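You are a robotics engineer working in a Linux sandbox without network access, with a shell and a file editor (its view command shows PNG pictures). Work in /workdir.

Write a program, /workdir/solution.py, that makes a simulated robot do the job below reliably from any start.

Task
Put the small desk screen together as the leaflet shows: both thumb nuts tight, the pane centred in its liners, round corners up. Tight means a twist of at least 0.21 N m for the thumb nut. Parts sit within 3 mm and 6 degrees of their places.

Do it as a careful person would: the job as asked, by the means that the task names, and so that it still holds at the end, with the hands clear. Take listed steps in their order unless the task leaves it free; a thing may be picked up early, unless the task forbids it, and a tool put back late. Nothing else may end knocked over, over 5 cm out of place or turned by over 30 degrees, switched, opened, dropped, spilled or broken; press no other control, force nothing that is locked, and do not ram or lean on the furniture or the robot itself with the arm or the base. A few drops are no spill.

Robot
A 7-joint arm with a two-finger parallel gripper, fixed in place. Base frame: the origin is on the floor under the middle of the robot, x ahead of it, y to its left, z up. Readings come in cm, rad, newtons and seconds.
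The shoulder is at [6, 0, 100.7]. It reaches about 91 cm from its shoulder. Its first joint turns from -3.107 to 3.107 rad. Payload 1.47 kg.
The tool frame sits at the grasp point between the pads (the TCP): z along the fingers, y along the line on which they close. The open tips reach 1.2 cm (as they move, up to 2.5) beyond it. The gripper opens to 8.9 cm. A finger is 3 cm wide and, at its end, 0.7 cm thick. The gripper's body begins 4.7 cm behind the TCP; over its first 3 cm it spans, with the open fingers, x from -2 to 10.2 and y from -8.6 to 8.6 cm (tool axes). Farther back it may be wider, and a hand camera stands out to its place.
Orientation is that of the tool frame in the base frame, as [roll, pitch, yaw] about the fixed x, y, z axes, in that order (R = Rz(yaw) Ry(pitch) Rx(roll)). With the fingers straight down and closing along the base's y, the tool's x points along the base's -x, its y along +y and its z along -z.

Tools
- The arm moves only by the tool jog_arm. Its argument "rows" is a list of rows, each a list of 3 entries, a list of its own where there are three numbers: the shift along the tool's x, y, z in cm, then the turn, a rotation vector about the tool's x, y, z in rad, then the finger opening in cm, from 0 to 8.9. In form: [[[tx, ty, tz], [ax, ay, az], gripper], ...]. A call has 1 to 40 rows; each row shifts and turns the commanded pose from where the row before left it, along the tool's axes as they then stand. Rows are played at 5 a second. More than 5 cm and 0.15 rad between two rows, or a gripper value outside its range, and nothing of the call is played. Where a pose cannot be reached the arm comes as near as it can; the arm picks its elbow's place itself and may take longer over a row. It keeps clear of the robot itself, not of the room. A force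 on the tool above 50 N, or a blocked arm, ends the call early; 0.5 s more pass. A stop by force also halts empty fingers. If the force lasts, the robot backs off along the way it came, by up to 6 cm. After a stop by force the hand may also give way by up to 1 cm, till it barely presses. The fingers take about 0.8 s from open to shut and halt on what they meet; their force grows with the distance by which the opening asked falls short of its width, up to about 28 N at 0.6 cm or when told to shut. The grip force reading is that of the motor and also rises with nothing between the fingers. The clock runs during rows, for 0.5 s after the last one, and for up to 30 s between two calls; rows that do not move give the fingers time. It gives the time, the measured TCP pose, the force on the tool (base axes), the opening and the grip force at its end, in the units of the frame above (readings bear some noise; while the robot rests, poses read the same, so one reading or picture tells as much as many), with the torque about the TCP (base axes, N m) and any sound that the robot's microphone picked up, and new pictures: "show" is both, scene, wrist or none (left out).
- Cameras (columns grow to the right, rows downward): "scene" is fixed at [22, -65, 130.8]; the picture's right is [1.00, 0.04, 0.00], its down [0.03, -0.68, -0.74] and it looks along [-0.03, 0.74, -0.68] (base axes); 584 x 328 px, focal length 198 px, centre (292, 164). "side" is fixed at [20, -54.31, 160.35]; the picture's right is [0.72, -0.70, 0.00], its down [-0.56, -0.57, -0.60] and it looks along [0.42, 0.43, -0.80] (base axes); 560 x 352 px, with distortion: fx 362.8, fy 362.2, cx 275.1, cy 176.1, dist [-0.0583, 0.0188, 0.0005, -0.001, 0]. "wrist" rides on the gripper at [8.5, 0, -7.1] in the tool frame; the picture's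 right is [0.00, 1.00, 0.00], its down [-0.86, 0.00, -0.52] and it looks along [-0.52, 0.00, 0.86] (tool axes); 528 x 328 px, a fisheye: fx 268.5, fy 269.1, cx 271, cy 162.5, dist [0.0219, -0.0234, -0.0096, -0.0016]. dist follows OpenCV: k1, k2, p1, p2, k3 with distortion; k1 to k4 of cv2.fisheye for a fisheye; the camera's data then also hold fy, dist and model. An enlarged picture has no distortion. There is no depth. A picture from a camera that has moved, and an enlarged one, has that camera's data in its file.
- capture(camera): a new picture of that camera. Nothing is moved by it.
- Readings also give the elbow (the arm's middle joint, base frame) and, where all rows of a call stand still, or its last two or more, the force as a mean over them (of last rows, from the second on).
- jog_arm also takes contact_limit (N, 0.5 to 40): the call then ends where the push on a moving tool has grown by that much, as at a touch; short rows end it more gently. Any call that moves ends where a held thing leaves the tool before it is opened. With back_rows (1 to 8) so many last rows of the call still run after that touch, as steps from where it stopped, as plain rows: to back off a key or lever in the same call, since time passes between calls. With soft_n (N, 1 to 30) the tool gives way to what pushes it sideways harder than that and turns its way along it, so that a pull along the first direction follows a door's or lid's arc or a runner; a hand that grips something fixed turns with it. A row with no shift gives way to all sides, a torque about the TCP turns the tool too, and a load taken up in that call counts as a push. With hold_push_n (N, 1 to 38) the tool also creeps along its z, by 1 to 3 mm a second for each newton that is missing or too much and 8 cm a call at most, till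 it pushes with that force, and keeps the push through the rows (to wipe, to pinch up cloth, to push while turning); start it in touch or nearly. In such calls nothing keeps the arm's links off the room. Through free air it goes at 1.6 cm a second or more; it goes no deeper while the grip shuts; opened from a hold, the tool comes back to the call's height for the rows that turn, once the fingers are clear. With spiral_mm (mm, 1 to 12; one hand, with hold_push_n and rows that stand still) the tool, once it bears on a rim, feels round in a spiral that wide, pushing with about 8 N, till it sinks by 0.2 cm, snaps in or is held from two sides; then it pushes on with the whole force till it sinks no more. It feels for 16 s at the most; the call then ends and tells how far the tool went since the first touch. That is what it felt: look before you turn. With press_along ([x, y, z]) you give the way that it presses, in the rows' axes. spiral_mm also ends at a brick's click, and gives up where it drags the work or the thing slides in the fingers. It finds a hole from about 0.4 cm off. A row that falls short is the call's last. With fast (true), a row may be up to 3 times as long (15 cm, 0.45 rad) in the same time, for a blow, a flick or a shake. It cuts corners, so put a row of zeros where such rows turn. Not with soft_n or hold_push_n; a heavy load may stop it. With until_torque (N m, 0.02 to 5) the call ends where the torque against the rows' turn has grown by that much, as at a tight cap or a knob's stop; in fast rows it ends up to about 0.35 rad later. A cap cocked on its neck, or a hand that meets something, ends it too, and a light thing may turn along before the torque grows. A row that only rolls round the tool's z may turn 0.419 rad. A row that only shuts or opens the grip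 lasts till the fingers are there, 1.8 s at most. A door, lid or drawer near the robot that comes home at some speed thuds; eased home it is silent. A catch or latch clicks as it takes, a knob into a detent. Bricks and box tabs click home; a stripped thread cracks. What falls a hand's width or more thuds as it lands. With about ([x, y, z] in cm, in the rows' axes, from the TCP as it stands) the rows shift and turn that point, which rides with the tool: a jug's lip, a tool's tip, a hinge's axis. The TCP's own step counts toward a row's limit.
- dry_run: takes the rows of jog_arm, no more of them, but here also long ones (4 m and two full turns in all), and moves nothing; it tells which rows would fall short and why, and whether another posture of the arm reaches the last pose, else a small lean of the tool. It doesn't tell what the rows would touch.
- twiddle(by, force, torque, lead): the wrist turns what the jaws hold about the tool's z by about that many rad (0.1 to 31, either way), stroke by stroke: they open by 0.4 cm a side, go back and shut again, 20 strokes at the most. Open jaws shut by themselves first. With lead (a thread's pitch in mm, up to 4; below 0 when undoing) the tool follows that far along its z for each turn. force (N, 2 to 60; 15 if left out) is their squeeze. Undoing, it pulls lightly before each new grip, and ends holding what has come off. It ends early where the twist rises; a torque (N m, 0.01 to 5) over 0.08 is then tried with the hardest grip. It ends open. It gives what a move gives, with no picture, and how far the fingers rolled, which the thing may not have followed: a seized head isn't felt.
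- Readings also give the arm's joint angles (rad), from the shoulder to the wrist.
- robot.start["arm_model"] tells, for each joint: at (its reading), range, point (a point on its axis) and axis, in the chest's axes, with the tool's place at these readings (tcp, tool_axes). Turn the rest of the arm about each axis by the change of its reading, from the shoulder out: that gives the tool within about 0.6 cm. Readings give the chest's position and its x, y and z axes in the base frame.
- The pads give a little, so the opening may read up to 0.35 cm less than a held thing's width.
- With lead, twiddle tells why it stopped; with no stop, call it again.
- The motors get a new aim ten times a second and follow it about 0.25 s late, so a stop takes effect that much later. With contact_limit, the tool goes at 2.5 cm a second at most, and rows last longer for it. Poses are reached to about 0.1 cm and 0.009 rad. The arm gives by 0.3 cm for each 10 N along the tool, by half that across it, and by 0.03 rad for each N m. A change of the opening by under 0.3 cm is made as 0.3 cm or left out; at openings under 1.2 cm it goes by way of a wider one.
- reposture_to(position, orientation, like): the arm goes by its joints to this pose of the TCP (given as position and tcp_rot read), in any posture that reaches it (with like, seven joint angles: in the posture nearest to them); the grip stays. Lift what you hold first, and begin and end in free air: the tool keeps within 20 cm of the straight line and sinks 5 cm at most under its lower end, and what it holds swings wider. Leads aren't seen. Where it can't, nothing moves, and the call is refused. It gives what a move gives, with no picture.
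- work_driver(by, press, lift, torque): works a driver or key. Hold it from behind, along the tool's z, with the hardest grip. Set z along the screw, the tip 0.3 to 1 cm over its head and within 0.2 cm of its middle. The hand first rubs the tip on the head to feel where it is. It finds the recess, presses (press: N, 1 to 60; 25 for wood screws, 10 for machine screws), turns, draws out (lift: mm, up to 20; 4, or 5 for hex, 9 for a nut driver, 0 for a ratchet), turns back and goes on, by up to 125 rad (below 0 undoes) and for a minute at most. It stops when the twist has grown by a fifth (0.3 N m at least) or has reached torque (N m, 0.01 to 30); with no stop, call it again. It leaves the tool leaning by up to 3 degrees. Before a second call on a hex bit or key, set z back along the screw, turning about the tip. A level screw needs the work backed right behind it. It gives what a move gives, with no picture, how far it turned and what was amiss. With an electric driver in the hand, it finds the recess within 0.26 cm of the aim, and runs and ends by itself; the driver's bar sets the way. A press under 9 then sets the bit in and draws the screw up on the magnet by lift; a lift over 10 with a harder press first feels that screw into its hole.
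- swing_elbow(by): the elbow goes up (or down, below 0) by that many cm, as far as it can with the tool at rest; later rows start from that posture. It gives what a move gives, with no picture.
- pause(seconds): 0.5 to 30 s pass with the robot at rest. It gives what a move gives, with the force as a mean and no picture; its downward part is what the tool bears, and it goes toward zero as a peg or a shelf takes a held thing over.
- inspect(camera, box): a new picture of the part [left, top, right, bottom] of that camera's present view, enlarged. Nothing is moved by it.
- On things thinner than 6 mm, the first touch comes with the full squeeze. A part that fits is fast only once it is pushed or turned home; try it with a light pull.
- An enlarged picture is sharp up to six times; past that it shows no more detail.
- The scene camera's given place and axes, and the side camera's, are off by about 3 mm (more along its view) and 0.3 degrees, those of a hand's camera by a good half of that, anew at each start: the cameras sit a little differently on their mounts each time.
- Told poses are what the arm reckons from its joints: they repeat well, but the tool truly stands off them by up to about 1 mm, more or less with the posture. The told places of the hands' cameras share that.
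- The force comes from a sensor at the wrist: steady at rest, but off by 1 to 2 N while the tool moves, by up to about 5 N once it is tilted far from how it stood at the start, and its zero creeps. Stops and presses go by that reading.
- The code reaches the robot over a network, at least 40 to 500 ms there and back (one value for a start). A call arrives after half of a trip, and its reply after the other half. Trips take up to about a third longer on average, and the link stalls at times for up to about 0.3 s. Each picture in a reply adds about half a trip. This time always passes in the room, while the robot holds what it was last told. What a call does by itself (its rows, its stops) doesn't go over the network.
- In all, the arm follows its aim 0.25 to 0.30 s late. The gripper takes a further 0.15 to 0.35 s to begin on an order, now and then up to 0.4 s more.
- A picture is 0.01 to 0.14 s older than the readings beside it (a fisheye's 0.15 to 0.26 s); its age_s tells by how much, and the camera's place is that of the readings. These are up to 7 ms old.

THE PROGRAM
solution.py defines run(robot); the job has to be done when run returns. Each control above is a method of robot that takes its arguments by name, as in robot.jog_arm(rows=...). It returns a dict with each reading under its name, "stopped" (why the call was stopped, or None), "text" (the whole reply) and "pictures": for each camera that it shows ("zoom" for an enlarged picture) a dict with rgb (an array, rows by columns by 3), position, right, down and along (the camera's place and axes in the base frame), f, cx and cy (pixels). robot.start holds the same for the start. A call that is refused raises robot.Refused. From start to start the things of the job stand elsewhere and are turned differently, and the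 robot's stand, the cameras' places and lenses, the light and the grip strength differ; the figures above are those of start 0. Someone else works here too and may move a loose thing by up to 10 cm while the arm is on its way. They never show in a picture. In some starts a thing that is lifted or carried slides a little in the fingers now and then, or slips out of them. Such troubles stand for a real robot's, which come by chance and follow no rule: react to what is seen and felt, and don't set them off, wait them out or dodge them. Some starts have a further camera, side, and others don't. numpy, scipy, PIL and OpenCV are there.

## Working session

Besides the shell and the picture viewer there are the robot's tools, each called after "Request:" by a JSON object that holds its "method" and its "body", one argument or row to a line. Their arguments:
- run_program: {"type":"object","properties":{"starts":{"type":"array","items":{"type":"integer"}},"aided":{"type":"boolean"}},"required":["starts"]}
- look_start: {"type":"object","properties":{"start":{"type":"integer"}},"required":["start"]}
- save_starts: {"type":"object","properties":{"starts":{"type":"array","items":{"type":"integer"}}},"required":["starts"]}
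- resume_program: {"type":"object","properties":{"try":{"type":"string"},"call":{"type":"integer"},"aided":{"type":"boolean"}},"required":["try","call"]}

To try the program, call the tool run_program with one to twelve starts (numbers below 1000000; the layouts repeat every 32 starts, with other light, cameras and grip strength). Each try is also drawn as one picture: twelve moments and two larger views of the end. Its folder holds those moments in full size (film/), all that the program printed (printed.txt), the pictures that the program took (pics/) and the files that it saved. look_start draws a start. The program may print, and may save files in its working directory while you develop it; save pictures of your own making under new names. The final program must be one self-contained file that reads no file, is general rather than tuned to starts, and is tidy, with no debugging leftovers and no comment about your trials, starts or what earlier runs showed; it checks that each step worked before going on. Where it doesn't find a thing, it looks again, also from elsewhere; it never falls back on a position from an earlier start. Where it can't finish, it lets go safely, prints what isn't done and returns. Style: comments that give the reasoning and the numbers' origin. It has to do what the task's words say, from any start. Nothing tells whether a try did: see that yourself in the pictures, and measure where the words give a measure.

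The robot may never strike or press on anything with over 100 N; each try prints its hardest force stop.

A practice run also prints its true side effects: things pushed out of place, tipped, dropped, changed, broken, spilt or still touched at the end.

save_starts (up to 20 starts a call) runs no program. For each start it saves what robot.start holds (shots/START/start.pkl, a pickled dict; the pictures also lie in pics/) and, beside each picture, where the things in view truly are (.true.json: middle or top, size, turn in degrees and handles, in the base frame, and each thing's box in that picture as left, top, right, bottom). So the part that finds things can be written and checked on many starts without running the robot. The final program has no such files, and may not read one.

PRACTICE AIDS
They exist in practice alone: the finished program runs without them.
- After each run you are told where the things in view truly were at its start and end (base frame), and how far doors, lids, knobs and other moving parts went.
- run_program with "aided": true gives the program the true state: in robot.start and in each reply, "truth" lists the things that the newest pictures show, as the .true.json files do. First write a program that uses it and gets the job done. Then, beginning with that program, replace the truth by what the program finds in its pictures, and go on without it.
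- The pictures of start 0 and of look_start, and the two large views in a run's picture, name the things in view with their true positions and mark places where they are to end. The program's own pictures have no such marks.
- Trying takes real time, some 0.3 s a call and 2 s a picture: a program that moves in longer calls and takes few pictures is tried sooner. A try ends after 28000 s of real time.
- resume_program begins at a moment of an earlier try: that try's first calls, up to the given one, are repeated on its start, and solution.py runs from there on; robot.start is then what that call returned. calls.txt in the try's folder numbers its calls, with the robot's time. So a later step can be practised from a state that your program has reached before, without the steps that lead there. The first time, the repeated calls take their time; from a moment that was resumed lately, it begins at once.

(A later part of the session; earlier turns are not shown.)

View /workdir/a.png

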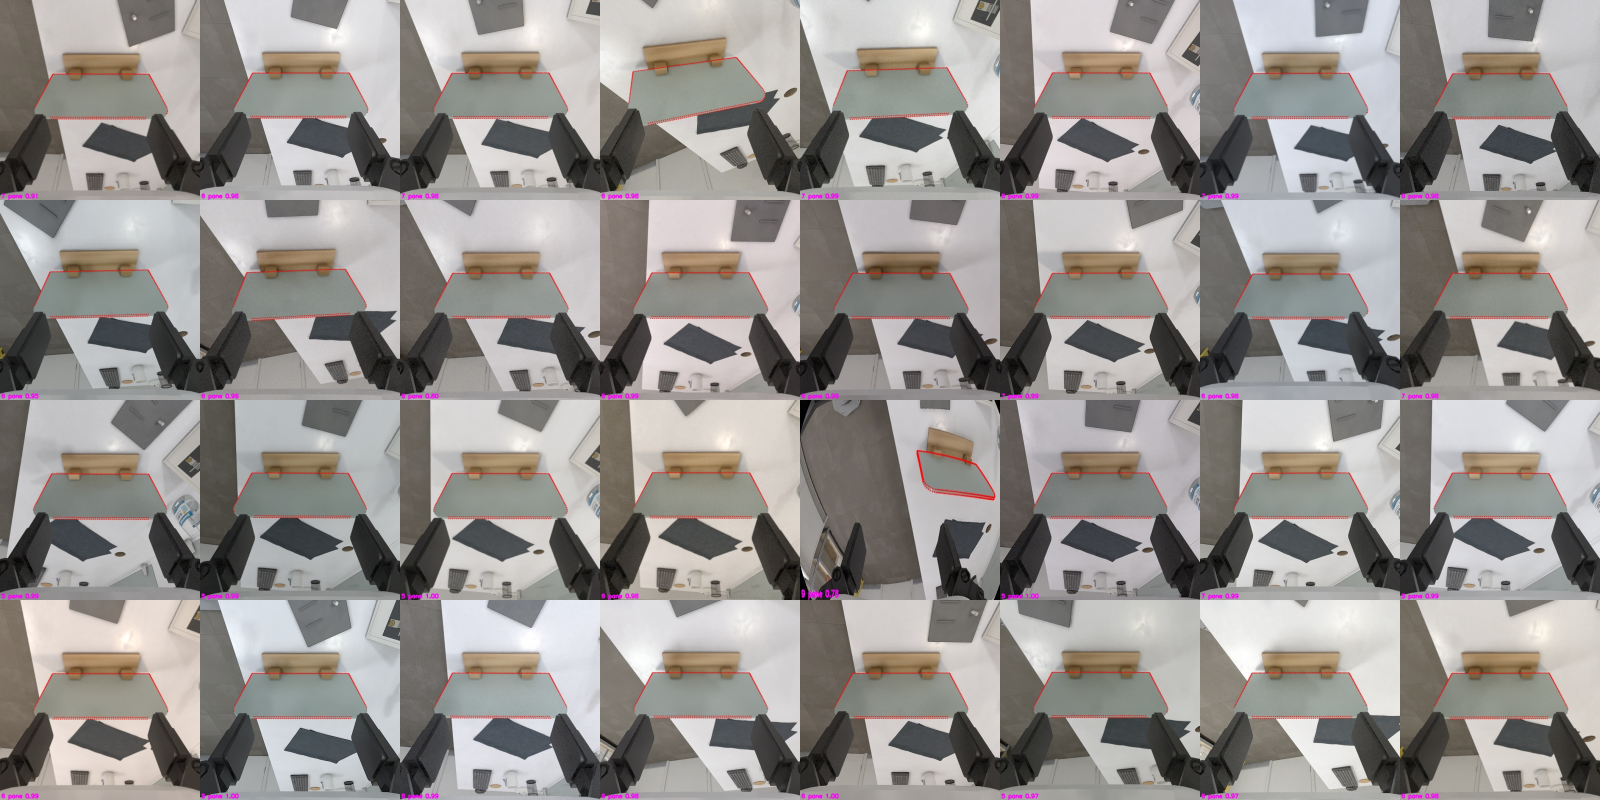

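```bash
cd /workdir && cat src/a_geom.py
```

```text
"""Puts the desk screen together in the leaflet's order: clamps, thumb nuts, liners, pane.

Things are found with the hand's camera alone, by fitting the edges of their shapes to its pictures.
That camera sits some millimetres off its told place, more than the parts' play allows, so it is first
set right by its view of the fingers. A held part and the place where it goes are both measured with
the hand turned the same way, and what is left of the error cancels. Each part is lowered by feel, let
go and looked at, and put right if need be. One that was moved or has slipped out is looked for anew,
and stood up if it has fallen over. Lengths are in cm, angles in rad.
"""
import collections
import contextlib
import functools
import itertools

import cv2
import numpy as np
from scipy.spatial import ConvexHull
from scipy.spatial.transform import Rotation


class Trouble(Exception):
    """A step did not work; the message says what was seen or felt."""


class Lost(Trouble):
    """A thing was looked for all over the desk, in vain."""


# ------------------------------------------------------------------ poses (4 x 4, cm)

UP, DOWN, LEVEL = np.array([0, 0, 1.0]), np.array([0, 0, -1.0]), np.eye(3)[:2]
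QUARTER, FULL = np.pi / 2, 2 * np.pi


def pose(shift=(0, 0, 0), turn=(0, 0, 0)):
    """The pose with this origin, turned by this rotation vector."""
    T = np.eye(4)
    T[:3, :3] = Rotation.from_rotvec(turn).as_matrix()
    T[:3, 3] = shift
    return T


def flat(x, y, z, yaw):
    return pose((x, y, z), (0, 0, yaw))


def raised(T, height):
    return pose((0, 0, height)) @ T


def swung(T, point, turn):
    """T turned about a point by a rotation vector, both of the base frame."""
    return pose(point, turn) @ pose(-np.asarray(point)) @ T


def inv(T):
    return np.linalg.inv(T)


def carry(T, points):
    return np.asarray(points, float) @ T[:3, :3].T + T[:3, 3]


def rotvec(R):
    return Rotation.from_matrix(R[:3, :3]).as_rotvec()


def heading(R):
    """The part of a rotation that is about the vertical."""
    return np.arctan2(R[1, 0] - R[0, 1], R[0, 0] + R[1, 1])


def lean(T):
    """Angle between a pose's z axis and the vertical."""
    return np.arccos(np.clip(T[2, 2], -1, 1))


def wrap(angle):
    return (angle + np.pi) % (2 * np.pi) - np.pi


def norm(v, axis=None):
    return np.linalg.norm(v, axis=axis)


# ------------------------------------------------------------------ shapes

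def box(x0, x1, y0, y1, z0, z1):
    return np.array([[x, y, z] for x in (x0, x1) for y in (y0, y1) for z in (z0, z1)], float)


def prism(half_width, profile):
    """A (y, z) profile drawn out along x."""
    return np.array([[x, y, z] for x in (-half_width, half_width) for y, z in profile], float)


def circle(radius, z, centre=(0, 0), n=24):
    a = np.arange(n) * 2 * np.pi / n
    return np.c_[centre[0] + radius * np.cos(a), centre[1] + radius * np.sin(a), np.full(n, z)]


class Shape:
    """A rigid thing as a union of convex solids, with sample points along its edges.

    `rims` are (points, normal) pairs: the mouths of holes, which show as edges on a face.
    """

    def __init__(self, name, solids, rims=(), spacing=0.15):
        self.name = name
        self.solids = [np.asarray(s, float) for s in solids]
        self.corners = np.vstack(self.solids)
        self.middle = (self.corners.min(0) + self.corners.max(0)) / 2
        self.radius = norm(self.corners - self.middle, 1).max()
        self.planes, edges = [], []
        for solid in self.solids:
            hull = ConvexHull(solid)
            self.planes.append(np.unique(hull.equations.round(5), axis=0))
            for f, (corners, neighbours) in enumerate(zip(hull.simplices, hull.neighbors)):
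                for k, g in enumerate(neighbours):
                    n1, n2 = hull.equations[f, :3], hull.equations[g, :3]
                    if g > f and n1 @ n2 < 0.9995:
                        edges.append((*solid[np.delete(corners, k)], n1, n2, n1 @ n2 < 0.8))
        for points, normal in rims:
            edges += [(a, b, normal, normal, True) for a, b in zip(points, np.roll(points, 1, 0))]
        rows = []
        for a, b, n1, n2, sharp in edges:
            count = max(1, round(norm(b - a) / spacing))
            rows += [np.r_[a + (b - a) * (k + 0.5) / count, (b - a) / norm(b - a), n1, n2, sharp]
                     for k in range(count)]
        rows = np.array(rows)
        rows = rows[~self._seam(rows)]
        self.points, self.tangents = rows[:, 0:3], rows[:, 3:6]
        self.sides, self.sharp = (rows[:, 6:9], rows[:, 9:12]), rows[:, 12] > 0

    def _seam(self, rows):
        """Where two solids meet flush the union has no edge: half a ring round it is inside."""
        n1, n2 = rows[:, 6:9], rows[:, 9:12]
        across = np.cross(rows[:, 3:6], n1)
        angles = (np.arange(24) + 0.5) * np.pi / 12
        inside = np.mean([self.distance(rows[:, :3] + 0.02 * (np.cos(a) * n1 + np.sin(a) * across)) < 0
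                          for a in angles], 0)
        bent = (n1 * n2).sum(1) < 0.8
        return (inside > 0.95) | (bent & (abs(inside - 0.5) < 0.03))

    def distance(self, points):
        """How far points lie outside the shape at least; below 0 inside it."""
        return np.min([(points @ p[:, :3].T + p[:, 3]).max(1) for p in self.planes], 0)

    def frame(self, T, margin):
        """The corners of a box round the shape at pose T, `margin` wider on each side."""
        low, high = self.corners.min(0) - (margin, margin, 0), self.corners.max(0) + margin
        return carry(T, box(*np.c_[low, high].ravel()))

    def lying(self, turn):
        """The pose in which the shape, turned so, lies on the plane z = 0, its middle over the origin."""
        T = pose(turn=turn)
        return pose(-np.r_[carry(T, self.middle)[:2], carry(T, self.corners)[:, 2].min()]) @ T

    def hides(self, points, eye, margin):
        """Which sight lines from `points` to `eye` pass through the shape, grown by `margin`."""
        hidden = np.zeros(len(points), bool)
        for p in self.planes:
            rate = (eye - points) @ p[:, :3].T
            cut = -(points @ p[:, :3].T + p[:, 3] - margin) / np.where(abs(rate) < 1e-9, 1e-9, rate)
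            enter = np.where(rate <= -1e-9, cut, 0).max(1).clip(0)
            leave = np.where(rate > -1e-9, cut, 1).min(1).clip(max=1)
            hidden |= enter < leave
        return hidden

    def outline(self, eye):
        """Indices of the edge samples that show from `eye` (given in the shape's frame)."""
        front1, front2 = (((eye - self.points) * n).sum(1) > 0 for n in self.sides)
        chosen = np.flatnonzero((front1 != front2) | (front1 & self.sharp))
        return chosen[~self.hides(self.points[chosen], eye, -0.02)]


class Lines:
    """Straight edges that always show, given by their ends; they are fitted like a shape's."""

    def __init__(self, ends):
        ends = np.array(ends, float)
        self.points = np.vstack([np.linspace(a, b, 12) for a, b in ends])
        self.tangents = np.repeat([(b - a) / norm(b - a) for a, b in ends], 12, 0)
        self.middle = self.points.mean(0)

    def outline(self, _):
        return np.arange(len(self.points))


# The sizes below were measured on the parts, by fitting these shapes to enlarged pictures
# from all round; the outer sizes agree with the listed ones. z = 0 is the underside.

# Clamp: origin in the hole, y from the hole to the slot, x along the slot.
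FLANGE, SLOT_Y, SLOT_FLOOR, CLAMP_TOP = 0.8, 5.8, 2.8, 6.4
CLAMP = Shape(
    "clamp",
    [box(-1.69, 1.69, -1.39, 8.0, 0, 0.78), box(-1.64, 1.64, 5.07, 6.53, 0.78, 2.77)]
    + [[[sx * w, SLOT_Y + sy * y, z] for sx in (-1, 1)
        for w, y, z in ((1.64, 0.73, 0.78), (1.64, 2.18, 0.78), (1.385, 0.73, 6.38), (1.385, 1.275, 6.38))]
       for sy in (-1, 1)]
    + [box(sx * 1.17, sx * 1.39, SLOT_Y + sy * 0.47, SLOT_Y + sy * 0.73, 2.77, 5.79)
       for sx in (-1, 1) for sy in (-1, 1)],
    rims=[(circle(0.485, 0.78, n=40), UP), (circle(0.485, 0, n=40), DOWN)])

# Thumb nut: a knurled disc on a collar.
NUT_TOP = 1.6
NUT = Shape(
    "thumb nut",
    [np.vstack([circle(1.41, 0.5, n=40), circle(1.41, 1.5, n=40), circle(1.31, NUT_TOP, n=40)]),
     np.vstack([circle(0.9, 0), circle(0.9, 0.5)])],
    rims=[(circle(0.43, NUT_TOP, n=40), UP), (circle(1.31, NUT_TOP, n=40), UP),
          (circle(0.43, 0, n=40), DOWN)], spacing=0.25)

# Liner: a U along x with a thick, flared lip on each wall.
LINER_TOP, LINER_FLOOR = 4.52, 0.36
LINER = Shape(
    "liner",
    [prism(1.1, [(s * y, z) for s in (-1, 1) for y, z in ((0.51, 0), (0.675, 0.165), (0.675, LINER_FLOOR))])]
    + [box(-1.1, 1.1, s * 0.333, s * 0.675, LINER_FLOOR, 3.69) for s in (-1, 1)]
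    + [prism(1.1, [(s * 0.333, 3.69), (s * 0.95, 3.69), (s * 0.95, LINER_TOP), (s * 0.55, LINER_TOP),
                   (s * 0.333, 4.15)]) for s in (-1, 1)], spacing=0.12)

# The fingers squash it by 4 % of its length.
PINCHED_LINER = Shape("liner", [solid * (0.96, 1, 1) for solid in LINER.solids], spacing=0.12)

# Foot plate: x along it, the studs at -y, two guide ribs behind each stud.
PLATE_TOP, STUD_X, STUD_Y = 0.6, 10.0, -3.39
SEATS = [flat(s * STUD_X, STUD_Y, PLATE_TOP, 0) for s in (-1, 1)]
STUD_TOP = 2.2
PIN = np.vstack([circle(0.4, 0), circle(0.4, 2.03), circle(0.3, STUD_TOP)])
PLATE = Shape(
    "foot plate",
    [box(-16.96, 16.96, -5.87, 5.87, 0, PLATE_TOP)] + [carry(seat, PIN) for seat in SEATS]
    + [carry(seat, box(s * 1.84, s * 2.17, 3.64, 7.86, 0, 0.27)) for seat in SEATS for s in (-1, 1)],
    spacing=0.3)

# The part of a stud that stands out of a clamp, in the clamp's frame.
STUD = Shape("stud", [np.maximum(PIN, (-1, -1, FLANGE))], spacing=0.08)

# Pane: x along it, origin in the middle of its lower edge, the round corners on top.
PANE_HALF, PANE_TOP, PANE_ROUND = 15.0, 17.0, 3.0
PANE_SIDE = [(PANE_HALF, 0)] + [(PANE_HALF - PANE_ROUND * (1 - np.cos(a)), PANE_TOP - PANE_ROUND * (1 - np.sin(a)))
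                                for a in np.linspace(0, np.pi / 2, 9)]
PANE = Shape("pane", [[[s * x, y, z] for s in (-1, 1) for y in (-0.3, 0.3) for x, z in PANE_SIDE]], spacing=0.4)

# Tray: only its outline is fitted. The rim, which is in the fingers' way, stands on the tray's floor.
TRAY_FLOOR = 0.4
TRAY = Shape("tray", [box(-12, 12, -11, 11, 0, 1.1)], spacing=0.5)
RIM = Shape("rim", [side for s in (-1, 1) for side in (box(s * 11.6, s * 12, -11, 11, 0, 0.7),
                                                       box(-12, 12, s * 10.6, s * 11, 0, 0.7))], spacing=0.3)

# The ways in which the small parts can lie, upright first: on the broad faces of their hulls. With
# each goes the turn about the vertical after which it looks the same again.
RESTS = {shape: [(shape.lying(turn), period) for turn, period in ways] for shape, ways in {
    CLAMP: [((0, 0, 0), FULL), ((0, 1.62, 0), FULL), ((0, -1.62, 0), FULL), ((-1.73, 0, 0), FULL),
            ((2.38, 0, 0), FULL)],
    NUT: [((0, 0, 0), 0), ((QUARTER, 0, 0), FULL), ((np.pi, 0, 0), 0)],
    LINER: [((0, 0, 0), np.pi), ((1.49, 0, 0), FULL), ((0, QUARTER, 0), FULL), ((np.pi, 0, 0), np.pi)],
}.items()}


def joined(name, parts):
    """(shape, pose) pairs as one shape."""
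    return Shape(name, [carry(T, solid) for shape, T in parts for solid in shape.solids], spacing=0.25)


def fingertip(width):
    """How far the tips reach beyond the TCP: they swing on 5.5 cm links, from 1.2 to 2.5 cm."""
    return np.sqrt(5.5 ** 2 - (width / 2 - 0.9) ** 2) - 3.0


@functools.lru_cache
def fingers(width):
    """The two fingers with their knuckles, in the tool frame."""
    tip, inner = fingertip(width), width / 2
    sections = [(0.75, 1.55, tip), (1.4, 1.6, tip - 3.5), (2.1, 1.9, tip - 4.6), (4.5, 1.9, tip - 7.5)]
    return Shape("fingers", [[[sx * half, side * (inner + y), z] for thick, half, z in pair
                              for sx in (-1, 1) for y in (0, thick)]
                             for pair in zip(sections, sections[1:]) for side in (-1, 1)], spacing=1.0)


def finger_outline(width):
    """What the hand's camera sees of the wide open fingers against the desk: on each, the pad's
    end and far side, and the end and the two-stepped back of the plate that carries it."""
    return Lines([[(x, side * (width / 2 + y), z) for x, y, z in line] for side in (-1, 1) for line in (
        ((-1.2, 0, 1.04), (1.2, 0, 1.04)), ((-1.39, 0, -2.2), (-1.39, 0, 0.8)),
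        ((1.5, 0.25, 1.06), (1.5, 0.6, 1.06)), ((1.5, 0.76, -0.1), (1.5, 0.76, 1)),
        ((1.5, 0.85, -2.2), (1.5, 0.85, -0.7)))])


# The gripper's body with the camera on its +x side, and the forearm's end behind it.
BODY = Shape("hand", [box(-2, 2, -8.6, 8.6, -7.7, -4.7), box(-4.5, 4.5, -6, 6, -25, -7.7),
                      box(0, 10.5, -4.5, 4.5, -12, -4.7)], spacing=1.0)


def lowest(shape, T):
    return carry(T, shape.corners)[:, 2].min()


def grasp(tips, side, width, tilt=0.0):
    """The tool's pose in a part's frame: fingers down with their tips at `tips`, the camera toward
    the bearing `side`. A `tilt` above 0 leans the hand over to the camera's side."""
    return (pose(tips, UP * side) @ pose(turn=(np.pi, 0, 0)) @ pose(turn=(0, -tilt, 0))
            @ pose((0, 0, -fingertip(width))))
```

```bash
cd /workdir && grep -v '# DEV$' src/b_vision.py; python3 -m pyflakes solution.py 2>&1 | head
```

```text
# ------------------------------------------------------------------ pictures

class Picture:
    """A picture with its camera's pose. `blockers` are (shape, pose) pairs that may hide things in it."""

    def __init__(self, data, camera, blockers=()):
        self.data, self.blockers = data, list(blockers)
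        self.pose, self.eye = camera, camera[:3, 3]
        self.rgb = np.asarray(data["rgb"])
        self.size = np.array(self.rgb.shape[1::-1])
        self.focal = np.array([data["f"], data.get("fy", data["f"])])
        self.centre = np.array([data["cx"], data["cy"]])
        # A gamma of 0.6 lifts the edges of the black liners to the level of the others.
        self.tone = 255 * (self.rgb.astype(np.float32) / 255) ** np.float32(0.6)
        self.smooth = cv2.GaussianBlur(self.tone, (0, 0), 1.0)
        # Most of a picture is plain surface, so its median slope is its noise.
        steps = norm(self.smooth[1:-1:3, 2::3][:, :-1] - self.smooth[1:-1:3, :-2:3][:, :-1], 2) / 2
        self.grain = max(0.4, float(np.median(steps)))
        self.mask = np.ones(self.rgb.shape[:2], np.uint8)
        self.fields = {}

    def cover(self, shape, T):
        """Blanks out a thing in the foreground, whose strong edges belong to no part."""
        self.blockers.append((shape, T))
        for solid in shape.solids:
            hull = cv2.convexHull(self.project(carry(T, solid)).clip(-1e4, 1e4).astype(np.int32))
            cv2.fillConvexPoly(self.mask, hull, 0)
            cv2.polylines(self.mask, [hull], True, 0, 5)

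    def keep_to(self, shape):
        """Blanks out what lies over 5 px from a part's colour.

        Brass has four times as much red as blue, and the other things about as much of each. A liner
        is well under half of full brightness. A clamp is as pale as the desk, so all is kept for it.
        """
        red, _, blue = cv2.split(cv2.blur(self.rgb, (3, 3)).astype(float))
        colour = {NUT: red > 1.7 * blue + 7, LINER: red < 120, CLAMP: red >= 0}[shape]
        self.mask &= cv2.dilate(colour.astype(np.uint8), np.ones((11, 11)))

    def ignore(self, shape, T):
        """Blanks out the edges of a thing that is known, so that they draw no search to them."""
        for pixel in self.edges(shape, T)[1]:
            cv2.circle(self.mask, tuple(pixel.astype(int).tolist()), 4, 0, -1)

    def project(self, points, camera=None):
        """Pixels of points in the base frame. A whole view is a fisheye's, an enlarged one undistorted."""
        camera = self.pose if camera is None else camera
        local = (np.asarray(points, float) - camera[:3, 3]) @ camera[:3, :3]
        xy, z = local[..., :2], local[..., 2:]
        if self.data.get("model") == "fisheye":
            r, k = norm(xy, -1)[..., None].clip(1e-9), self.data["dist"]
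            a = np.arctan2(r, z)
            xy = xy / r * a * (1 + k[0] * a ** 2 + k[1] * a ** 4 + k[2] * a ** 6 + k[3] * a ** 8)
        else:
            xy = xy / z.clip(1e-3)
        return xy * self.focal + self.centre

    def scale(self, point):
        """Pixels per cm at a point."""
        return self.focal[0] / norm(point - self.eye)

    def sight_axes(self, T):
        """Two level axes and the sight line to a pose: along that, its picture only grows or shrinks."""
        return [*LEVEL, (T[:3, 3] - self.eye) / norm(T[:3, 3] - self.eye)]

    def clear(self, points):
        """Which points lie in the picture and are not hidden by a blocker, grown by 0.2 cm."""
        pixels = self.project(points)
        free = ((pixels > 3) & (pixels < self.size - 4)).all(1)
        for shape, T in self.blockers:
            back = inv(T)
            free &= ~shape.hides(carry(back, points), carry(back, self.eye), 0.2)
        return free

    def edges(self, shape, T, cull=True):
        """The shape's edge samples that should show: points (own frame), pixels and normals,
        and what part of its whole outline they are. Without `cull` only the shape itself hides any."""
        whole = shape.outline(carry(inv(T), self.eye))
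        chosen = whole[self.clear(carry(T, shape.points[whole]))] if cull else whole
        points = shape.points[chosen]
        pixels = self.project(carry(T, points))
        along = self.project(carry(T, points + 0.02 * shape.tangents[chosen])) - pixels
        length = norm(along, 1)
        # An edge that is seen nearly end-on has no direction in the picture.
        keep = length > 0.3 * 0.02 * self.scale(carry(T, shape.middle))
        normals = along[keep, ::-1] * (-1, 1) / length[keep, None]
        return points[keep], pixels[keep], normals, len(chosen) / max(1, len(whole))

    def field(self, blur):
        """Edge strength (0 to 1) times the edge's doubled angle, as two channels.

        Doubling makes it blind to which side is brighter, which on metal changes with the light.
        """
        blur = max(0.7, round(blur * 2) / 2)
        if blur not in self.fields:
            inner = min(blur, 1.5)
            tone = cv2.GaussianBlur(self.tone, (0, 0), inner)
            gx, gy = cv2.Sobel(tone, -1, 1, 0) / 8, cv2.Sobel(tone, -1, 0, 1) / 8
            xx, yy, xy = (gx * gx).sum(2), (gy * gy).sum(2), (gx * gy).sum(2)
            total = xx + yy + (2 + 2 * self.grain) ** 2
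            field = np.dstack([(xx - yy) / total, 2 * xy / total])
            self.fields[blur] = cv2.GaussianBlur(field * self.mask[..., None], (0, 0), blur)
        return self.fields[blur]

    def find_edges(self, pixels, normals, span):
        """Along each normal, the offset (px) of the best edge within `span`, and its contrast."""
        offsets = np.arange(-np.ceil(span) - 1, np.ceil(span) + 1.1, 0.5)
        line = pixels[:, None] + offsets[None, :, None] * normals[:, None]
        aside = (normals[:, ::-1] * (-1.5, 1.5))[:, None]
        profile = sum(lookup(self.smooth, line + k * aside) for k in (-1, 0, 1)) / 3
        slope = norm(profile[:, 2:] - profile[:, :-2], 2)
        offsets = offsets[2:-2]
        peak = (slope[:, 1:-1] >= slope[:, :-2]) & (slope[:, 1:-1] > slope[:, 2:])
        merit = np.sqrt(slope[:, 1:-1]) * peak * np.exp(-(offsets / span) ** 2)
        best, row = merit.argmax(1), np.arange(len(pixels))
        before, at, after = (slope[row, best + k] for k in range(3))
        shift = 0.25 * (before - after) / np.minimum(before - 2 * at + after, -1e-6)
        return offsets[best] + shift.clip(-0.25, 0.25), at * peak[row, best] * lookup(self.mask, pixels[None])[0]


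def lookup(image, pixels, border=cv2.BORDER_REPLICATE):
    pixels = pixels.astype(np.float32)
    return cv2.remap(image, pixels[..., 0], pixels[..., 1], cv2.INTER_LINEAR, borderMode=border)


def nudged(T, pivot, step):
    """T shifted by step[:3] and turned by step[3:] about `pivot`, all in T's own frame."""
    return T @ pose(pivot + step[:3], step[3:]) @ pose(-pivot)


def scan(shape, starts, pictures, shifts, step, wide=False):
    """Edge agreement of each pose in `starts` under each of `shifts` (base frame).

    In a `wide` scan the shifts are so long that what is hidden at the start says nothing of the rest.
    """
    scores = np.zeros((len(starts), len(shifts)))
    for row, T in zip(scores, starts):
        count = 0
        for picture in pictures:
            points, _, normals, part = picture.edges(shape, T, not wide)
            if len(points) < 10:
                continue
            some = np.linspace(0, len(points) - 1, min(80 if wide else 150, len(points))).astype(int)
            nx, ny = normals[some].T
            field = picture.field(0.45 * step * picture.scale(carry(T, shape.middle)))
            found = lookup(field, picture.project(carry(T, points[some])[None] + shifts[:, None]),
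                           cv2.BORDER_CONSTANT)
            row += min(1, 1.5 * part) * (found[..., 0] @ (nx * nx - ny * ny) + found[..., 1] @ (2 * nx * ny))
            count += len(some)
        row /= count + 10
    return scores


def grid(axes, spans, step):
    """Shifts on a grid along the given axes, each out to its span."""
    ranges = [np.arange(-np.floor(s / step), np.floor(s / step) + 0.5) * step for s in spans]
    return np.stack(np.meshgrid(*ranges), -1).reshape(-1, len(spans)) @ np.asarray(axes, float)


# A fitted pose, and the share of its edge samples in view that lie on edges of the pictures.
Fit = collections.namedtuple("Fit", "pose share")


def refine(shape, T, pictures, slack, span=0.2, prior=None, pivot=None):
    """Moves the pose until the shape's edges lie on those of the pictures.

    `slack` holds the six spreads (cm, rad; in the shape's frame, about `pivot`) by which the pose
    may differ from `prior`. The search narrows from `span` cm to two pixels.
    """
    pivot = shape.middle if pivot is None else np.asarray(pivot, float)
    prior = T if prior is None else prior
    stiffness = 1 / np.asarray(slack, float)
    hits = count = 0
    for narrowing in (1, 0.7, 0.5, 0.35, 0.25, 0.15, 0):
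        slopes, gaps, weights, hits, count = [], [], [], 0, 0
        for picture in pictures:
            points, pixels, normals, _ = picture.edges(shape, T)
            if len(points) < 5:
                continue
            reach = max(2.0, narrowing * span * picture.scale(carry(T, pivot)))
            gap, contrast = picture.find_edges(pixels, normals, reach)
            trust = contrast ** 2 / (contrast ** 2 + (2 + 2 * picture.grain) ** 2)
            moved = [picture.project(carry(nudged(T, pivot, 1e-4 * e), points)) for e in np.eye(6)]
            slopes.append(np.stack([((m - pixels) * normals).sum(1) / 1e-4 for m in moved], 1) / reach)
            gaps.append(gap / reach)
            weights.append(trust)
            hits += ((abs(gap) < 1.5) & (contrast > 1 + 2.5 * picture.grain)).sum()
            count += len(points)
        if count < 10:
            return Fit(T, 0.0)
        J, gap, trust = np.vstack(slopes), np.concatenate(gaps), np.concatenate(weights)
        off = inv(prior @ pose(pivot)) @ T @ pose(pivot)
        off = np.r_[off[:3, 3], rotvec(off)]
        step = np.zeros(6)
        for _ in range(4):
            # Neighbouring samples err alike, so all of them count as about 30 readings.
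            w = trust / (1 + ((gap - J @ step) / 0.35) ** 2) * min(1, 30 / count) / 0.25 ** 2
            step = np.linalg.solve(J.T @ (J * w[:, None]) + np.diag(stiffness ** 2),
                                   J.T @ (w * gap) - stiffness ** 2 * off)
        T = nudged(T, pivot, step)
    return Fit(T, hits / count)


def locate(shape, starts, pictures, shifts, step, slack, tries=3, pivot=None):
    """The best fit that grows out of the best few cells of a scan."""
    scores = scan(shape, starts, pictures, shifts, step)
    fits = []
    for _ in range(tries):
        i, j = np.unravel_index(scores.argmax(), scores.shape)
        if scores[i, j] < -1:
            break
        fits.append(refine(shape, pose(shifts[j]) @ starts[i], pictures, slack, 1.5 * step, pivot=pivot))
        scores[max(0, i - 1):i + 2, norm(shifts - shifts[j], 1) < 2.1 * step] = -2
    return max(fits, key=lambda fit: fit.share)


def in_view(shape, fit, pictures):
    """The fit, marked down if under two thirds of it show: a sliver matches any straight line."""
    shown = max(picture.edges(shape, fit.pose)[3] for picture in pictures)
    return Fit(fit.pose, fit.share * min(1, 1.5 * shown))


def tilt_to_fit(shape, T, pictures, step):
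    """The fit of a part that may lean on something: it is tilted every way for as long as that gains."""
    fit = Fit(T, 0.0)
    axes = [axis / norm(axis) for axis in grid(np.eye(3), (1, 1, 1), 1) if axis.any()]
    for _ in range(5):
        middle = carry(fit.pose, shape.middle)
        starts = [fit.pose] + [swung(fit.pose, middle, angle * axis) for angle in (0.15, 0.32, 0.5) for axis in axes]
        new = in_view(shape, locate(shape, starts, pictures, grid(np.eye(3), [4.1 * step] * 3, step), step,
                                    (1, 1, 1, 0.3, 0.3, 0.3), 6), pictures)
        if new.share < fit.share + 0.01:
            break
        fit = new
    # With so much freedom a chance fit scores about 0.1 more.
    return Fit(fit.pose, fit.share - 0.1)


def turned(shape, T, angles):
    """T turned about the vertical through the shape's middle by each of the angles."""
    return [swung(T, carry(T, shape.middle), UP * a) for a in angles]


def search(shape, rests, pictures, centre, spans, step, turns, slack, tries=10):
    """Fits of a shape anywhere on a level rectangle, the best first, one for each place.

    `rests` are its ways to lie at the origin, and each may be turned by up to `turns` rad.
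    Which edges show depends on the place, so the rectangle is scanned tile by tile.
    """
    angles = np.linspace(0, turns, int(turns * shape.radius / (1.3 * step)) + 1, endpoint=False)
    poses = [pose(turn=UP * a) @ rest for rest in rests for a in angles]
    half = int(min(10, 7 / step))
    shifts = grid(LEVEL, ((half + 0.1) * step,) * 2, step)
    counts = np.ceil(np.asarray(spans) / ((half + 0.5) * step))
    cells = []
    for tile in np.ndindex(*counts.astype(int)):
        origin = centre + (tile - (counts - 1) / 2) * (2 * half + 1) * step @ LEVEL
        scores = scan(shape, [pose(origin) @ T for T in poses], pictures, shifts, step, wide=True)
        cells += [(scores[i, j], origin + shifts[j], poses[i]) for j, i in enumerate(scores.argmax(0))]
    cells.sort(key=lambda cell: -cell[0])
    places, fits = [], []
    for _, place, T in cells:
        if len(places) < tries and all(norm(place - other) > 2.1 * step for other in places):
            places.append(place)
            # The scan is too coarse to tell a thing's front from its back: try both.
            near = [a + b for a in (0, np.pi) if a < turns or not a
                    for b in np.array([-0.6, 0, 0.6] if turns else [0]) * step / shape.radius]
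            fit = locate(shape, turned(shape, pose(place) @ T, near), pictures,
                         grid(LEVEL, (step, step), step / 2), step / 2, slack, 2)
            fits.append(in_view(shape, fit, pictures))
    kept = []
    for fit in sorted(fits, key=lambda fit: -fit.share):
        if all(norm(carry(fit.pose, shape.middle) - carry(other.pose, shape.middle)) > 0.6 * shape.radius
               for other in kept):
            kept.append(fit)
    return kept
python3.13: No module named pyflakes
```

```bash
cd /workdir && python3 - <<'E'
import ast,re
s=open('solution.py').read(); t=ast.parse(s)
names=set()
for n in ast.walk(t):
    if isinstance(n,(ast.FunctionDef,ast.ClassDef)): names.add(n.name)
for n in t.body:
    if isinstance(n,ast.Assign):
        for x in ast.walk(n.targets[0]):
            if isinstance(x,ast.Name): names.add(x.id)
    if isinstance(n,(ast.Import,ast.ImportFrom)): names|={a.asname or a.name for a in n.names}
print('used once:',[n for n in names if len(re.findall(r'\b'+n+r'\b',s))<2])
for f in ast.walk(t):
    if isinstance(f,ast.FunctionDef):
        st={x.id for x in ast.walk(f) if isinstance(x,ast.Name) and isinstance(x.ctx,ast.Store)}|{a.arg for a in f.args.args}
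        ld={x.id for x in ast.walk(f) if isinstance(x,ast.Name) and isinstance(x.ctx,ast.Load)}
        u=st-ld-{'_','self'}
        if u: print(f.name,u)
at=set(re.findall(r'self\.(\w+)',s)); print([a for a in at if len(re.findall(r'\.'+a+r'\b',s))<2 and 'def '+a not in s])
E
cmp solution.py final_036.py && echo same
```

```text
used once: ['run']
scan {'row'}
[]
same
```

Request:
{"method": "run_program", "body": {
  "starts": [204,205,206,207,208,209,210,211,212,213,214,215]
}}

```text
start 204: the program ran to its end; ended at 1009 s after 317 calls; force stops 0; side effects: none; picture: runs/037_start204/film.png
truly, at the start (base frame, cm): screen foot plate middle [69.4, -14.9, 76.5], turned -98.0 degrees; screen clamp middle [71.5, 26.3, 78.6], turned -83.0 degrees; clamp liner middle [61.5, 28.4, 77.6], turned -77.0 degrees; screen clamp middle [71.6, 17.2, 78.6], turned -94.0 degrees; clamp liner middle [61.5, 23.4, 77.6], turned -109.0 degrees; frosted pane middle [58.6, -45.8, 84.7], turned -2.0 degrees; thumb nut middle [61.6, 17.9, 76.2], turned -89.0 degrees; thumb nut middle [61.7, 12.7, 76.2], turned -89.0 degrees; parts tray middle [68.1, 20.5, 75.5], turned -89.0 degrees
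truly, at the end (base frame, cm): screen foot plate middle [69.3, -14.9, 76.5], turned -98.0 degrees; screen clamp middle [70.6, -5.0, 79.0], turned -99.0 degrees; clamp liner middle [70.3, -25.2, 80.8], turned 82.0 degrees; screen clamp middle [67.8, -24.8, 79.0], turned -98.0 degrees; clamp liner middle [73.1, -5.3, 80.8], turned 82.0 degrees; frosted pane middle [71.6, -15.3, 87.5], turned -98.0 degrees; thumb nut middle [67.4, -4.5, 77.4], turned 6.0 degrees; thumb nut middle [64.5, -24.3, 77.4], turned 76.0 degrees; leaflet middle [92.7, -13.6, 88.3], turned -86.0 degrees; pane stand middle [58.6, -45.8, 77.2], turned -92.0 degrees
truly, parts that move: spray trigger turns from 0 (shut) to 19 (open) degrees: -0 at the start, -0 to -0 on the way, -0 at the end; spray nozzle turns from 0 (shut) to 90 (open) degrees: 0 at the start, 0 to 0 on the way, 0 at the end
Trouble: the part slipped out of the fingers.
The screen is put together.

start 205: the program ran to its end; ended at 1032 s after 315 calls; force stops 0; side effects: none; picture: runs/037_start205/film.png
truly, at the start (base frame, cm): screen foot plate middle [59.5, -7.1, 76.5], turned 123.0 degrees; screen clamp middle [63.4, 31.6, 78.6], turned -86.0 degrees; clamp liner middle [53.5, 34.2, 77.6], turned -80.0 degrees; screen clamp middle [63.1, 22.5, 78.6], turned -97.0 degrees; clamp liner middle [53.3, 29.2, 77.6], turned -112.0 degrees; frosted pane middle [59.2, -38.8, 84.7], turned 13.0 degrees; thumb nut middle [53.2, 23.7, 76.2], turned -92.0 degrees; thumb nut middle [53.0, 18.5, 76.2], turned -92.0 degrees; pane stand middle [59.2, -38.8, 77.2], turned -77.0 degrees
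truly, at the end (base frame, cm): screen foot plate middle [59.4, -7.1, 76.5], turned 124.0 degrees; screen clamp middle [54.0, 1.2, 79.0], turned 123.0 degrees; clamp liner middle [63.0, -16.8, 80.8], turned 124.0 degrees; screen clamp middle [65.1, -15.5, 79.0], turned 124.0 degrees; clamp liner middle [51.9, -0.2, 80.8], turned 124.0 degrees; frosted pane middle [57.4, -8.5, 87.5], turned -56.0 degrees; thumb nut middle [56.7, 3.1, 77.4], turned -79.0 degrees; thumb nut middle [67.8, -13.6, 77.4], turned 109.0 degrees; pane stand middle [59.2, -38.8, 77.2], turned -77.0 degrees
truly, parts that move: spray trigger turns from 0 (shut) to 19 (open) degrees: -0 at the start, -0 to -0 on the way, -0 at the end; spray nozzle turns from 0 (shut) to 90 (open) degrees: 0 at the start, 0 to 0 on the way, 0 at the end
Trouble: the part slipped out of the fingers.
The screen is put together.

start 206: the program ran to its end; ended at 1044 s after 285 calls; force stops 0; side effects: none; picture: runs/037_start206/film.png
truly, at the start (base frame, cm): screen foot plate middle [61.2, -3.0, 76.5], turned -70.0 degrees; screen clamp middle [66.2, 36.1, 78.6], turned -83.0 degrees; clamp liner middle [56.2, 38.2, 77.6], turned -77.0 degrees; screen clamp middle [66.4, 27.1, 78.6], turned -94.0 degrees; clamp liner middle [56.3, 33.2, 77.6], turned -109.0 degrees; frosted pane middle [56.1, -36.9, 84.7], turned -6.0 degrees; thumb nut middle [56.4, 27.7, 76.2], turned -89.0 degrees; thumb nut middle [56.5, 22.5, 76.2], turned -89.0 degrees; pane stand middle [56.1, -36.9, 77.2], turned -96.0 degrees
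truly, at the end (base frame, cm): screen foot plate middle [61.1, -3.1, 76.5], turned -70.0 degrees; screen clamp middle [57.5, 6.3, 79.0], turned -70.0 degrees; clamp liner middle [66.9, -11.6, 80.8], turned 111.0 degrees; screen clamp middle [64.6, -12.5, 79.0], turned -70.0 degrees; clamp liner middle [59.9, 7.1, 80.8], turned 111.0 degrees; frosted pane middle [63.4, -2.2, 87.5], turned -69.0 degrees; thumb nut middle [54.5, 5.1, 77.4], turned 34.0 degrees; thumb nut middle [61.4, -13.6, 77.4], turned 102.0 degrees; pane stand middle [56.1, -36.9, 77.2], turned -96.0 degrees; leaflet middle [87.4, -0.1, 88.3], turned -89.0 degrees
truly, parts that move: spray trigger turns from 0 (shut) to 19 (open) degrees: -0 at the start, -0 to -0 on the way, -0 at the end; spray nozzle turns from 0 (shut) to 90 (open) degrees: 0 at the start, 0 to 0 on the way, 0 at the end
The screen is put together.

start 207: the program ran to its end; ended at 962 s after 283 calls; force stops 0; side effects: none; picture: runs/037_start207/film.png
truly, at the start (base frame, cm): screen foot plate middle [65.4, -6.5, 76.5], turned 69.0 degrees; screen clamp middle [70.5, 34.5, 78.6], turned -85.0 degrees; clamp liner middle [60.5, 37.0, 77.6], turned -79.0 degrees; screen clamp middle [70.3, 25.5, 78.6], turned -96.0 degrees; clamp liner middle [60.4, 32.0, 77.6], turned -111.0 degrees; frosted pane middle [58.4, -33.9, 84.7], turned -2.0 degrees; thumb nut middle [60.3, 26.5, 76.2], turned -91.0 degrees; thumb nut middle [60.2, 21.3, 76.2], turned -91.0 degrees; parts tray middle [66.9, 28.9, 75.5], turned -91.0 degrees
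truly, at the end (base frame, cm): screen foot plate middle [65.3, -6.5, 76.5], turned 69.0 degrees; screen clamp middle [69.1, 2.8, 79.0], turned 70.0 degrees; clamp liner middle [59.6, -15.0, 80.8], turned 69.0 degrees; screen clamp middle [61.9, -15.9, 79.0], turned 70.0 degrees; clamp liner middle [66.7, 3.7, 80.8], turned 69.0 degrees; frosted pane middle [63.2, -5.7, 87.5], turned 69.0 degrees; thumb nut middle [72.1, 1.6, 77.4], turned -10.0 degrees; thumb nut middle [65.0, -17.1, 77.4], turned 51.0 degrees; parts tray middle [66.9, 28.9, 75.5], turned -91.0 degrees
truly, parts that move: spray trigger turns from 0 (shut) to 19 (open) degrees: -0 at the start, -0 to -0 on the way, -0 at the end; spray nozzle turns from 0 (shut) to 90 (open) degrees: 0 at the start, 0 to 0 on the way, 0 at the end
The screen is put together.

start 208: the program ran to its end; ended at 990 s after 294 calls; force stops 0; side effects: none; picture: runs/037_start208/film.png
truly, at the start (base frame, cm): screen foot plate middle [71.4, -10.6, 76.5], turned 82.0 degrees; screen clamp middle [68.8, 31.5, 78.6], turned -72.0 degrees; clamp liner middle [58.5, 31.6, 77.6], turned -66.0 degrees; screen clamp middle [70.6, 22.7, 78.6], turned -83.0 degrees; clamp liner middle [59.5, 26.7, 77.6], turned -98.0 degrees; frosted pane middle [67.7, -40.6, 84.7], turned 28.0 degrees; thumb nut middle [60.7, 21.4, 76.2], turned -78.0 degrees; thumb nut middle [61.8, 16.3, 76.2], turned -78.0 degrees
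truly, at the end (base frame, cm): screen foot plate middle [71.4, -10.6, 76.5], turned 82.0 degrees; screen clamp middle [72.9, -0.8, 79.0], turned 82.0 degrees; clamp liner middle [67.6, -20.3, 80.8], turned 82.0 degrees; screen clamp middle [70.0, -20.6, 79.0], turned 82.0 degrees; clamp liner middle [70.4, -0.4, 80.8], turned 82.0 degrees; frosted pane middle [69.0, -10.3, 87.5], turned 82.0 degrees; thumb nut middle [76.1, -1.2, 77.4], turned 16.0 degrees; thumb nut middle [73.4, -21.0, 77.4], turned 78.0 degrees; leaflet middle [92.1, -7.6, 88.3], turned -91.0 degrees
truly, parts that move: spray trigger turns from 0 (shut) to 19 (open) degrees: -0 at the start, -0 to -0 on the way, -0 at the end
Trouble: the clamp is not where it was seen.
The screen is put together.

start 209: the program ran to its end; ended at 948 s after 281 calls; force stops 0; side effects: none; picture: runs/037_start209/film.png
truly, at the start (base frame, cm): screen foot plate middle [66.2, -2.8, 76.5], turned -88.0 degrees; screen clamp middle [69.3, 39.7, 78.6], turned -79.0 degrees; clamp liner middle [59.1, 41.1, 77.6], turned -73.0 degrees; screen clamp middle [70.1, 30.8, 78.6], turned -90.0 degrees; clamp liner middle [59.6, 36.1, 77.6], turned -105.0 degrees; frosted pane middle [64.4, -33.3, 84.7], turned 16.0 degrees; thumb nut middle [60.0, 30.7, 76.2], turned -85.0 degrees; thumb nut middle [60.5, 25.5, 76.2], turned -85.0 degrees
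truly, at the end (base frame, cm): screen foot plate middle [66.1, -2.8, 76.5], turned -88.0 degrees; screen clamp middle [65.7, 7.2, 79.0], turned -87.0 degrees; clamp liner middle [69.0, -12.7, 80.8], turned 92.0 degrees; screen clamp middle [66.5, -12.8, 79.0], turned -87.0 degrees; clamp liner middle [68.2, 7.4, 80.8], turned 92.0 degrees; frosted pane middle [68.6, -2.6, 87.5], turned 92.0 degrees; thumb nut middle [62.3, 7.0, 77.4], turned 21.0 degrees; thumb nut middle [63.2, -12.9, 77.4], turned 84.0 degrees; pane stand middle [64.4, -33.3, 77.2], turned -74.0 degrees; leaflet middle [92.6, 1.7, 88.3], turned -83.0 degrees
truly, parts that move: spray trigger turns from 0 (shut) to 19 (open) degrees: -0 at the start, -0 to -0 on the way, -0 at the end
The screen is put together.

start 210: the program ran to its end; ended at 1077 s after 390 calls; force stops 0; side effects: none; picture: runs/037_start210/film.png
truly, at the start (base frame, cm): screen foot plate middle [61.6, 1.3, 76.5], turned -92.0 degrees; screen clamp middle [66.6, 39.4, 78.6], turned -85.0 degrees; clamp liner middle [56.6, 41.9, 77.6], turned -79.0 degrees; screen clamp middle [66.5, 30.4, 78.6], turned -96.0 degrees; clamp liner middle [56.6, 36.9, 77.6], turned -111.0 degrees; frosted pane middle [61.0, -30.8, 84.7], turned 19.0 degrees; thumb nut middle [56.5, 31.4, 76.2], turned -91.0 degrees; thumb nut middle [56.4, 26.2, 76.2], turned -91.0 degrees
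truly, at the end (base frame, cm): screen foot plate middle [61.6, 1.2, 76.5], turned -92.0 degrees; screen clamp middle [62.0, 11.2, 79.0], turned -93.0 degrees; clamp liner middle [63.6, -8.8, 80.8], turned 88.0 degrees; screen clamp middle [61.2, -8.7, 79.0], turned -92.0 degrees; clamp liner middle [64.5, 11.1, 80.8], turned 88.0 degrees; frosted pane middle [64.1, 1.1, 87.5], turned 88.0 degrees; thumb nut middle [58.6, 11.4, 77.4], turned 9.0 degrees; thumb nut middle [57.8, -8.6, 77.4], turned 71.0 degrees; leaflet middle [87.8, 1.1, 88.3], turned -89.0 degrees
truly, parts that move: spray trigger turns from 0 (shut) to 19 (open) degrees: -0 at the start, -0 to -0 on the way, -0 at the end; spray nozzle turns from 0 (shut) to 90 (open) degrees: 0 at the start, 0 to 0 on the way, 0 at the end
Trouble: the clamp is not where it was seen.
The screen is put together.

start 211: the program ran to its end; ended at 1007 s after 335 calls; force stops 0; side effects: none; picture: runs/037_start211/film.png
truly, at the start (base frame, cm): screen foot plate middle [63.9, -12.2, 76.5], turned -129.0 degrees; screen clamp middle [67.2, 31.7, 78.6], turned -71.0 degrees; clamp liner middle [56.9, 31.6, 77.6], turned -65.0 degrees; screen clamp middle [69.2, 22.9, 78.6], turned -82.0 degrees; clamp liner middle [58.1, 26.7, 77.6], turned -97.0 degrees; frosted pane middle [65.6, -43.0, 84.7], turned 16.0 degrees; thumb nut middle [59.3, 21.4, 76.2], turned -77.0 degrees; thumb nut middle [60.5, 16.3, 76.2], turned -77.0 degrees; pane stand middle [65.6, -43.0, 77.2], turned -74.0 degrees
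truly, at the end (base frame, cm): screen foot plate middle [63.9, -12.2, 76.5], turned -129.0 degrees; screen clamp middle [70.1, -4.3, 79.0], turned -128.0 degrees; clamp liner middle [59.5, -21.6, 80.8], turned 51.0 degrees; screen clamp middle [57.5, -20.0, 79.0], turned -129.0 degrees; clamp liner middle [72.1, -5.9, 80.8], turned 51.0 degrees; frosted pane middle [65.8, -13.8, 87.5], turned 51.0 degrees; thumb nut middle [67.4, -2.3, 77.4], turned -11.0 degrees; thumb nut middle [55.0, -17.9, 77.4], turned 18.0 degrees; parts tray middle [65.1, 25.3, 75.5], turned -77.0 degrees; leaflet middle [92.7, -2.2, 88.3], turned -97.0 degrees
truly, parts that move: spray trigger turns from 0 (shut) to 19 (open) degrees: -0 at the start, -0 to -0 on the way, -0 at the end; spray nozzle turns from 0 (shut) to 90 (open) degrees: 0 at the start, 0 to 0 on the way, 0 at the end
The screen is put together.

start 212: the program ran to its end; ended at 1181 s after 294 calls; force stops 0; side effects: none; picture: runs/037_start212/film.png
truly, at the start (base frame, cm): screen foot plate middle [70.4, -20.0, 76.5], turned 79.0 degrees; screen clamp middle [73.4, 22.8, 78.6], turned -83.0 degrees; clamp liner middle [63.3, 25.0, 77.6], turned -77.0 degrees; screen clamp middle [73.5, 13.8, 78.6], turned -94.0 degrees; clamp liner middle [63.4, 20.0, 77.6], turned -109.0 degrees; frosted pane middle [72.0, -50.5, 84.7], turned -19.0 degrees; thumb nut middle [63.5, 14.5, 76.2], turned -89.0 degrees; thumb nut middle [63.5, 9.3, 76.2], turned -89.0 degrees; parts tray middle [69.9, 17.0, 75.5], turned -89.0 degrees
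truly, at the end (base frame, cm): screen foot plate middle [70.3, -20.0, 76.5], turned 79.0 degrees; screen clamp middle [72.2, -10.2, 79.0], turned 79.0 degrees; clamp liner middle [66.0, -29.3, 80.8], turned 79.0 degrees; screen clamp middle [68.5, -29.8, 79.0], turned 79.0 degrees; clamp liner middle [69.8, -9.8, 80.8], turned 79.0 degrees; frosted pane middle [67.9, -19.4, 87.5], turned -101.0 degrees; thumb nut middle [75.6, -10.8, 77.4], turned 9.0 degrees; thumb nut middle [71.7, -30.5, 77.4], turned 56.0 degrees
truly, parts that move: spray trigger turns from 0 (shut) to 19 (open) degrees: -0 at the start, -0 to -0 on the way, -0 at the end
The screen is put together.

start 213: the program ran to its end; ended at 1016 s after 294 calls; force stops 0; side effects: none; picture: runs/037_start213/film.png
truly, at the start (base frame, cm): screen foot plate middle [65.5, -4.1, 76.5], turned -86.0 degrees; screen clamp middle [69.6, 36.3, 78.6], turned -82.0 degrees; clamp liner middle [59.5, 38.2, 77.6], turned -76.0 degrees; screen clamp middle [70.0, 27.3, 78.6], turned -93.0 degrees; clamp liner middle [59.7, 33.2, 77.6], turned -108.0 degrees; frosted pane middle [67.2, -33.8, 84.7], turned 11.0 degrees; thumb nut middle [59.9, 27.7, 76.2], turned -88.0 degrees; thumb nut middle [60.1, 22.5, 76.2], turned -88.0 degrees
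truly, at the end (base frame, cm): screen foot plate middle [65.4, -4.1, 76.5], turned -86.0 degrees; screen clamp middle [64.6, 5.9, 79.0], turned -86.0 degrees; clamp liner middle [68.6, -14.0, 80.8], turned 94.0 degrees; screen clamp middle [66.1, -14.1, 79.0], turned -86.0 degrees; clamp liner middle [67.0, 6.0, 80.8], turned 94.0 degrees; frosted pane middle [67.8, -3.9, 87.5], turned 94.0 degrees; thumb nut middle [61.3, 5.7, 77.4], turned 18.0 degrees; thumb nut middle [62.7, -14.3, 77.4], turned 81.0 degrees; pane stand middle [67.2, -33.8, 77.2], turned -79.0 degrees
truly, parts that move: spray trigger turns from 0 (shut) to 19 (open) degrees: -0 at the start, -0 to -0 on the way, -0 at the end
The screen is put together.

start 214: the program ran to its end; ended at 998 s after 303 calls; force stops 0; side effects: none; picture: runs/037_start214/film.png
truly, at the start (base frame, cm): screen foot plate middle [63.7, -9.7, 76.5], turned 125.0 degrees; screen clamp middle [70.8, 30.4, 78.6], turned -83.0 degrees; clamp liner middle [60.7, 32.5, 77.6], turned -77.0 degrees; screen clamp middle [71.0, 21.4, 78.6], turned -94.0 degrees; clamp liner middle [60.8, 27.5, 77.6], turned -109.0 degrees; frosted pane middle [63.2, -38.8, 84.7], turned 18.0 degrees; thumb nut middle [61.0, 22.0, 76.2], turned -89.0 degrees; thumb nut middle [61.1, 16.8, 76.2], turned -89.0 degrees
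truly, at the end (base frame, cm): screen foot plate middle [63.7, -9.7, 76.5], turned 125.0 degrees; screen clamp middle [58.1, -1.5, 79.0], turned 124.0 degrees; clamp liner middle [67.4, -19.4, 80.8], turned 125.0 degrees; screen clamp middle [69.4, -18.0, 79.0], turned 125.0 degrees; clamp liner middle [56.0, -2.9, 80.8], turned 125.0 degrees; frosted pane middle [61.6, -11.2, 87.5], turned -55.0 degrees; thumb nut middle [72.1, -16.1, 77.4], turned 49.0 degrees; thumb nut middle [60.8, 0.4, 77.4], turned -40.0 degrees; pane stand middle [63.2, -38.8, 77.2], turned -72.0 degrees
truly, parts that move: spray trigger turns from 0 (shut) to 19 (open) degrees: -0 at the start, -0 to -0 on the way, -0 at the end; spray nozzle turns from 0 (shut) to 90 (open) degrees: 0 at the start, 0 to 0 on the way, 0 at the end
Trouble: the thumb nut is not where it was seen.
The screen is put together.

start 215: the program ran to its end; ended at 949 s after 312 calls; force stops 0; side effects: none; picture: runs/037_start215/film.png
truly, at the start (base frame, cm): screen foot plate middle [69.8, -4.8, 76.5], turned -101.0 degrees; screen clamp middle [70.1, 36.0, 78.6], turned -87.0 degrees; clamp liner middle [60.2, 38.7, 77.6], turned -81.0 degrees; screen clamp middle [69.7, 27.0, 78.6], turned -98.0 degrees; clamp liner middle [60.0, 33.7, 77.6], turned -113.0 degrees; frosted pane middle [65.9, -37.9, 84.7], turned 19.0 degrees; thumb nut middle [59.7, 28.2, 76.2], turned -93.0 degrees; thumb nut middle [59.5, 23.0, 76.2], turned -93.0 degrees; parts tray middle [66.3, 30.4, 75.5], turned -93.0 degrees
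truly, at the end (base frame, cm): screen foot plate middle [69.8, -4.8, 76.5], turned -101.0 degrees; screen clamp middle [71.7, 5.0, 79.0], turned -101.0 degrees; clamp liner middle [70.3, -15.0, 80.8], turned 79.0 degrees; screen clamp middle [67.9, -14.5, 79.0], turned -101.0 degrees; clamp liner middle [74.2, 4.5, 80.8], turned 79.0 degrees; frosted pane middle [72.3, -5.2, 87.5], turned 79.0 degrees; thumb nut middle [68.4, 5.7, 77.4], turned 26.0 degrees; thumb nut middle [64.6, -13.9, 77.4], turned 53.0 degrees; leaflet middle [91.7, 2.8, 88.3], turned -89.0 degrees; parts tray middle [66.3, 30.4, 75.5], turned -93.0 degrees
truly, parts that move: spray trigger turns from 0 (shut) to 19 (open) degrees: -0 at the start, -0 to -0 on the way, -0 at the end; spray nozzle turns from 0 (shut) to 90 (open) degrees: 0 at the start, 0 to 0 on the way, 0 at the end
The screen is put together.
```

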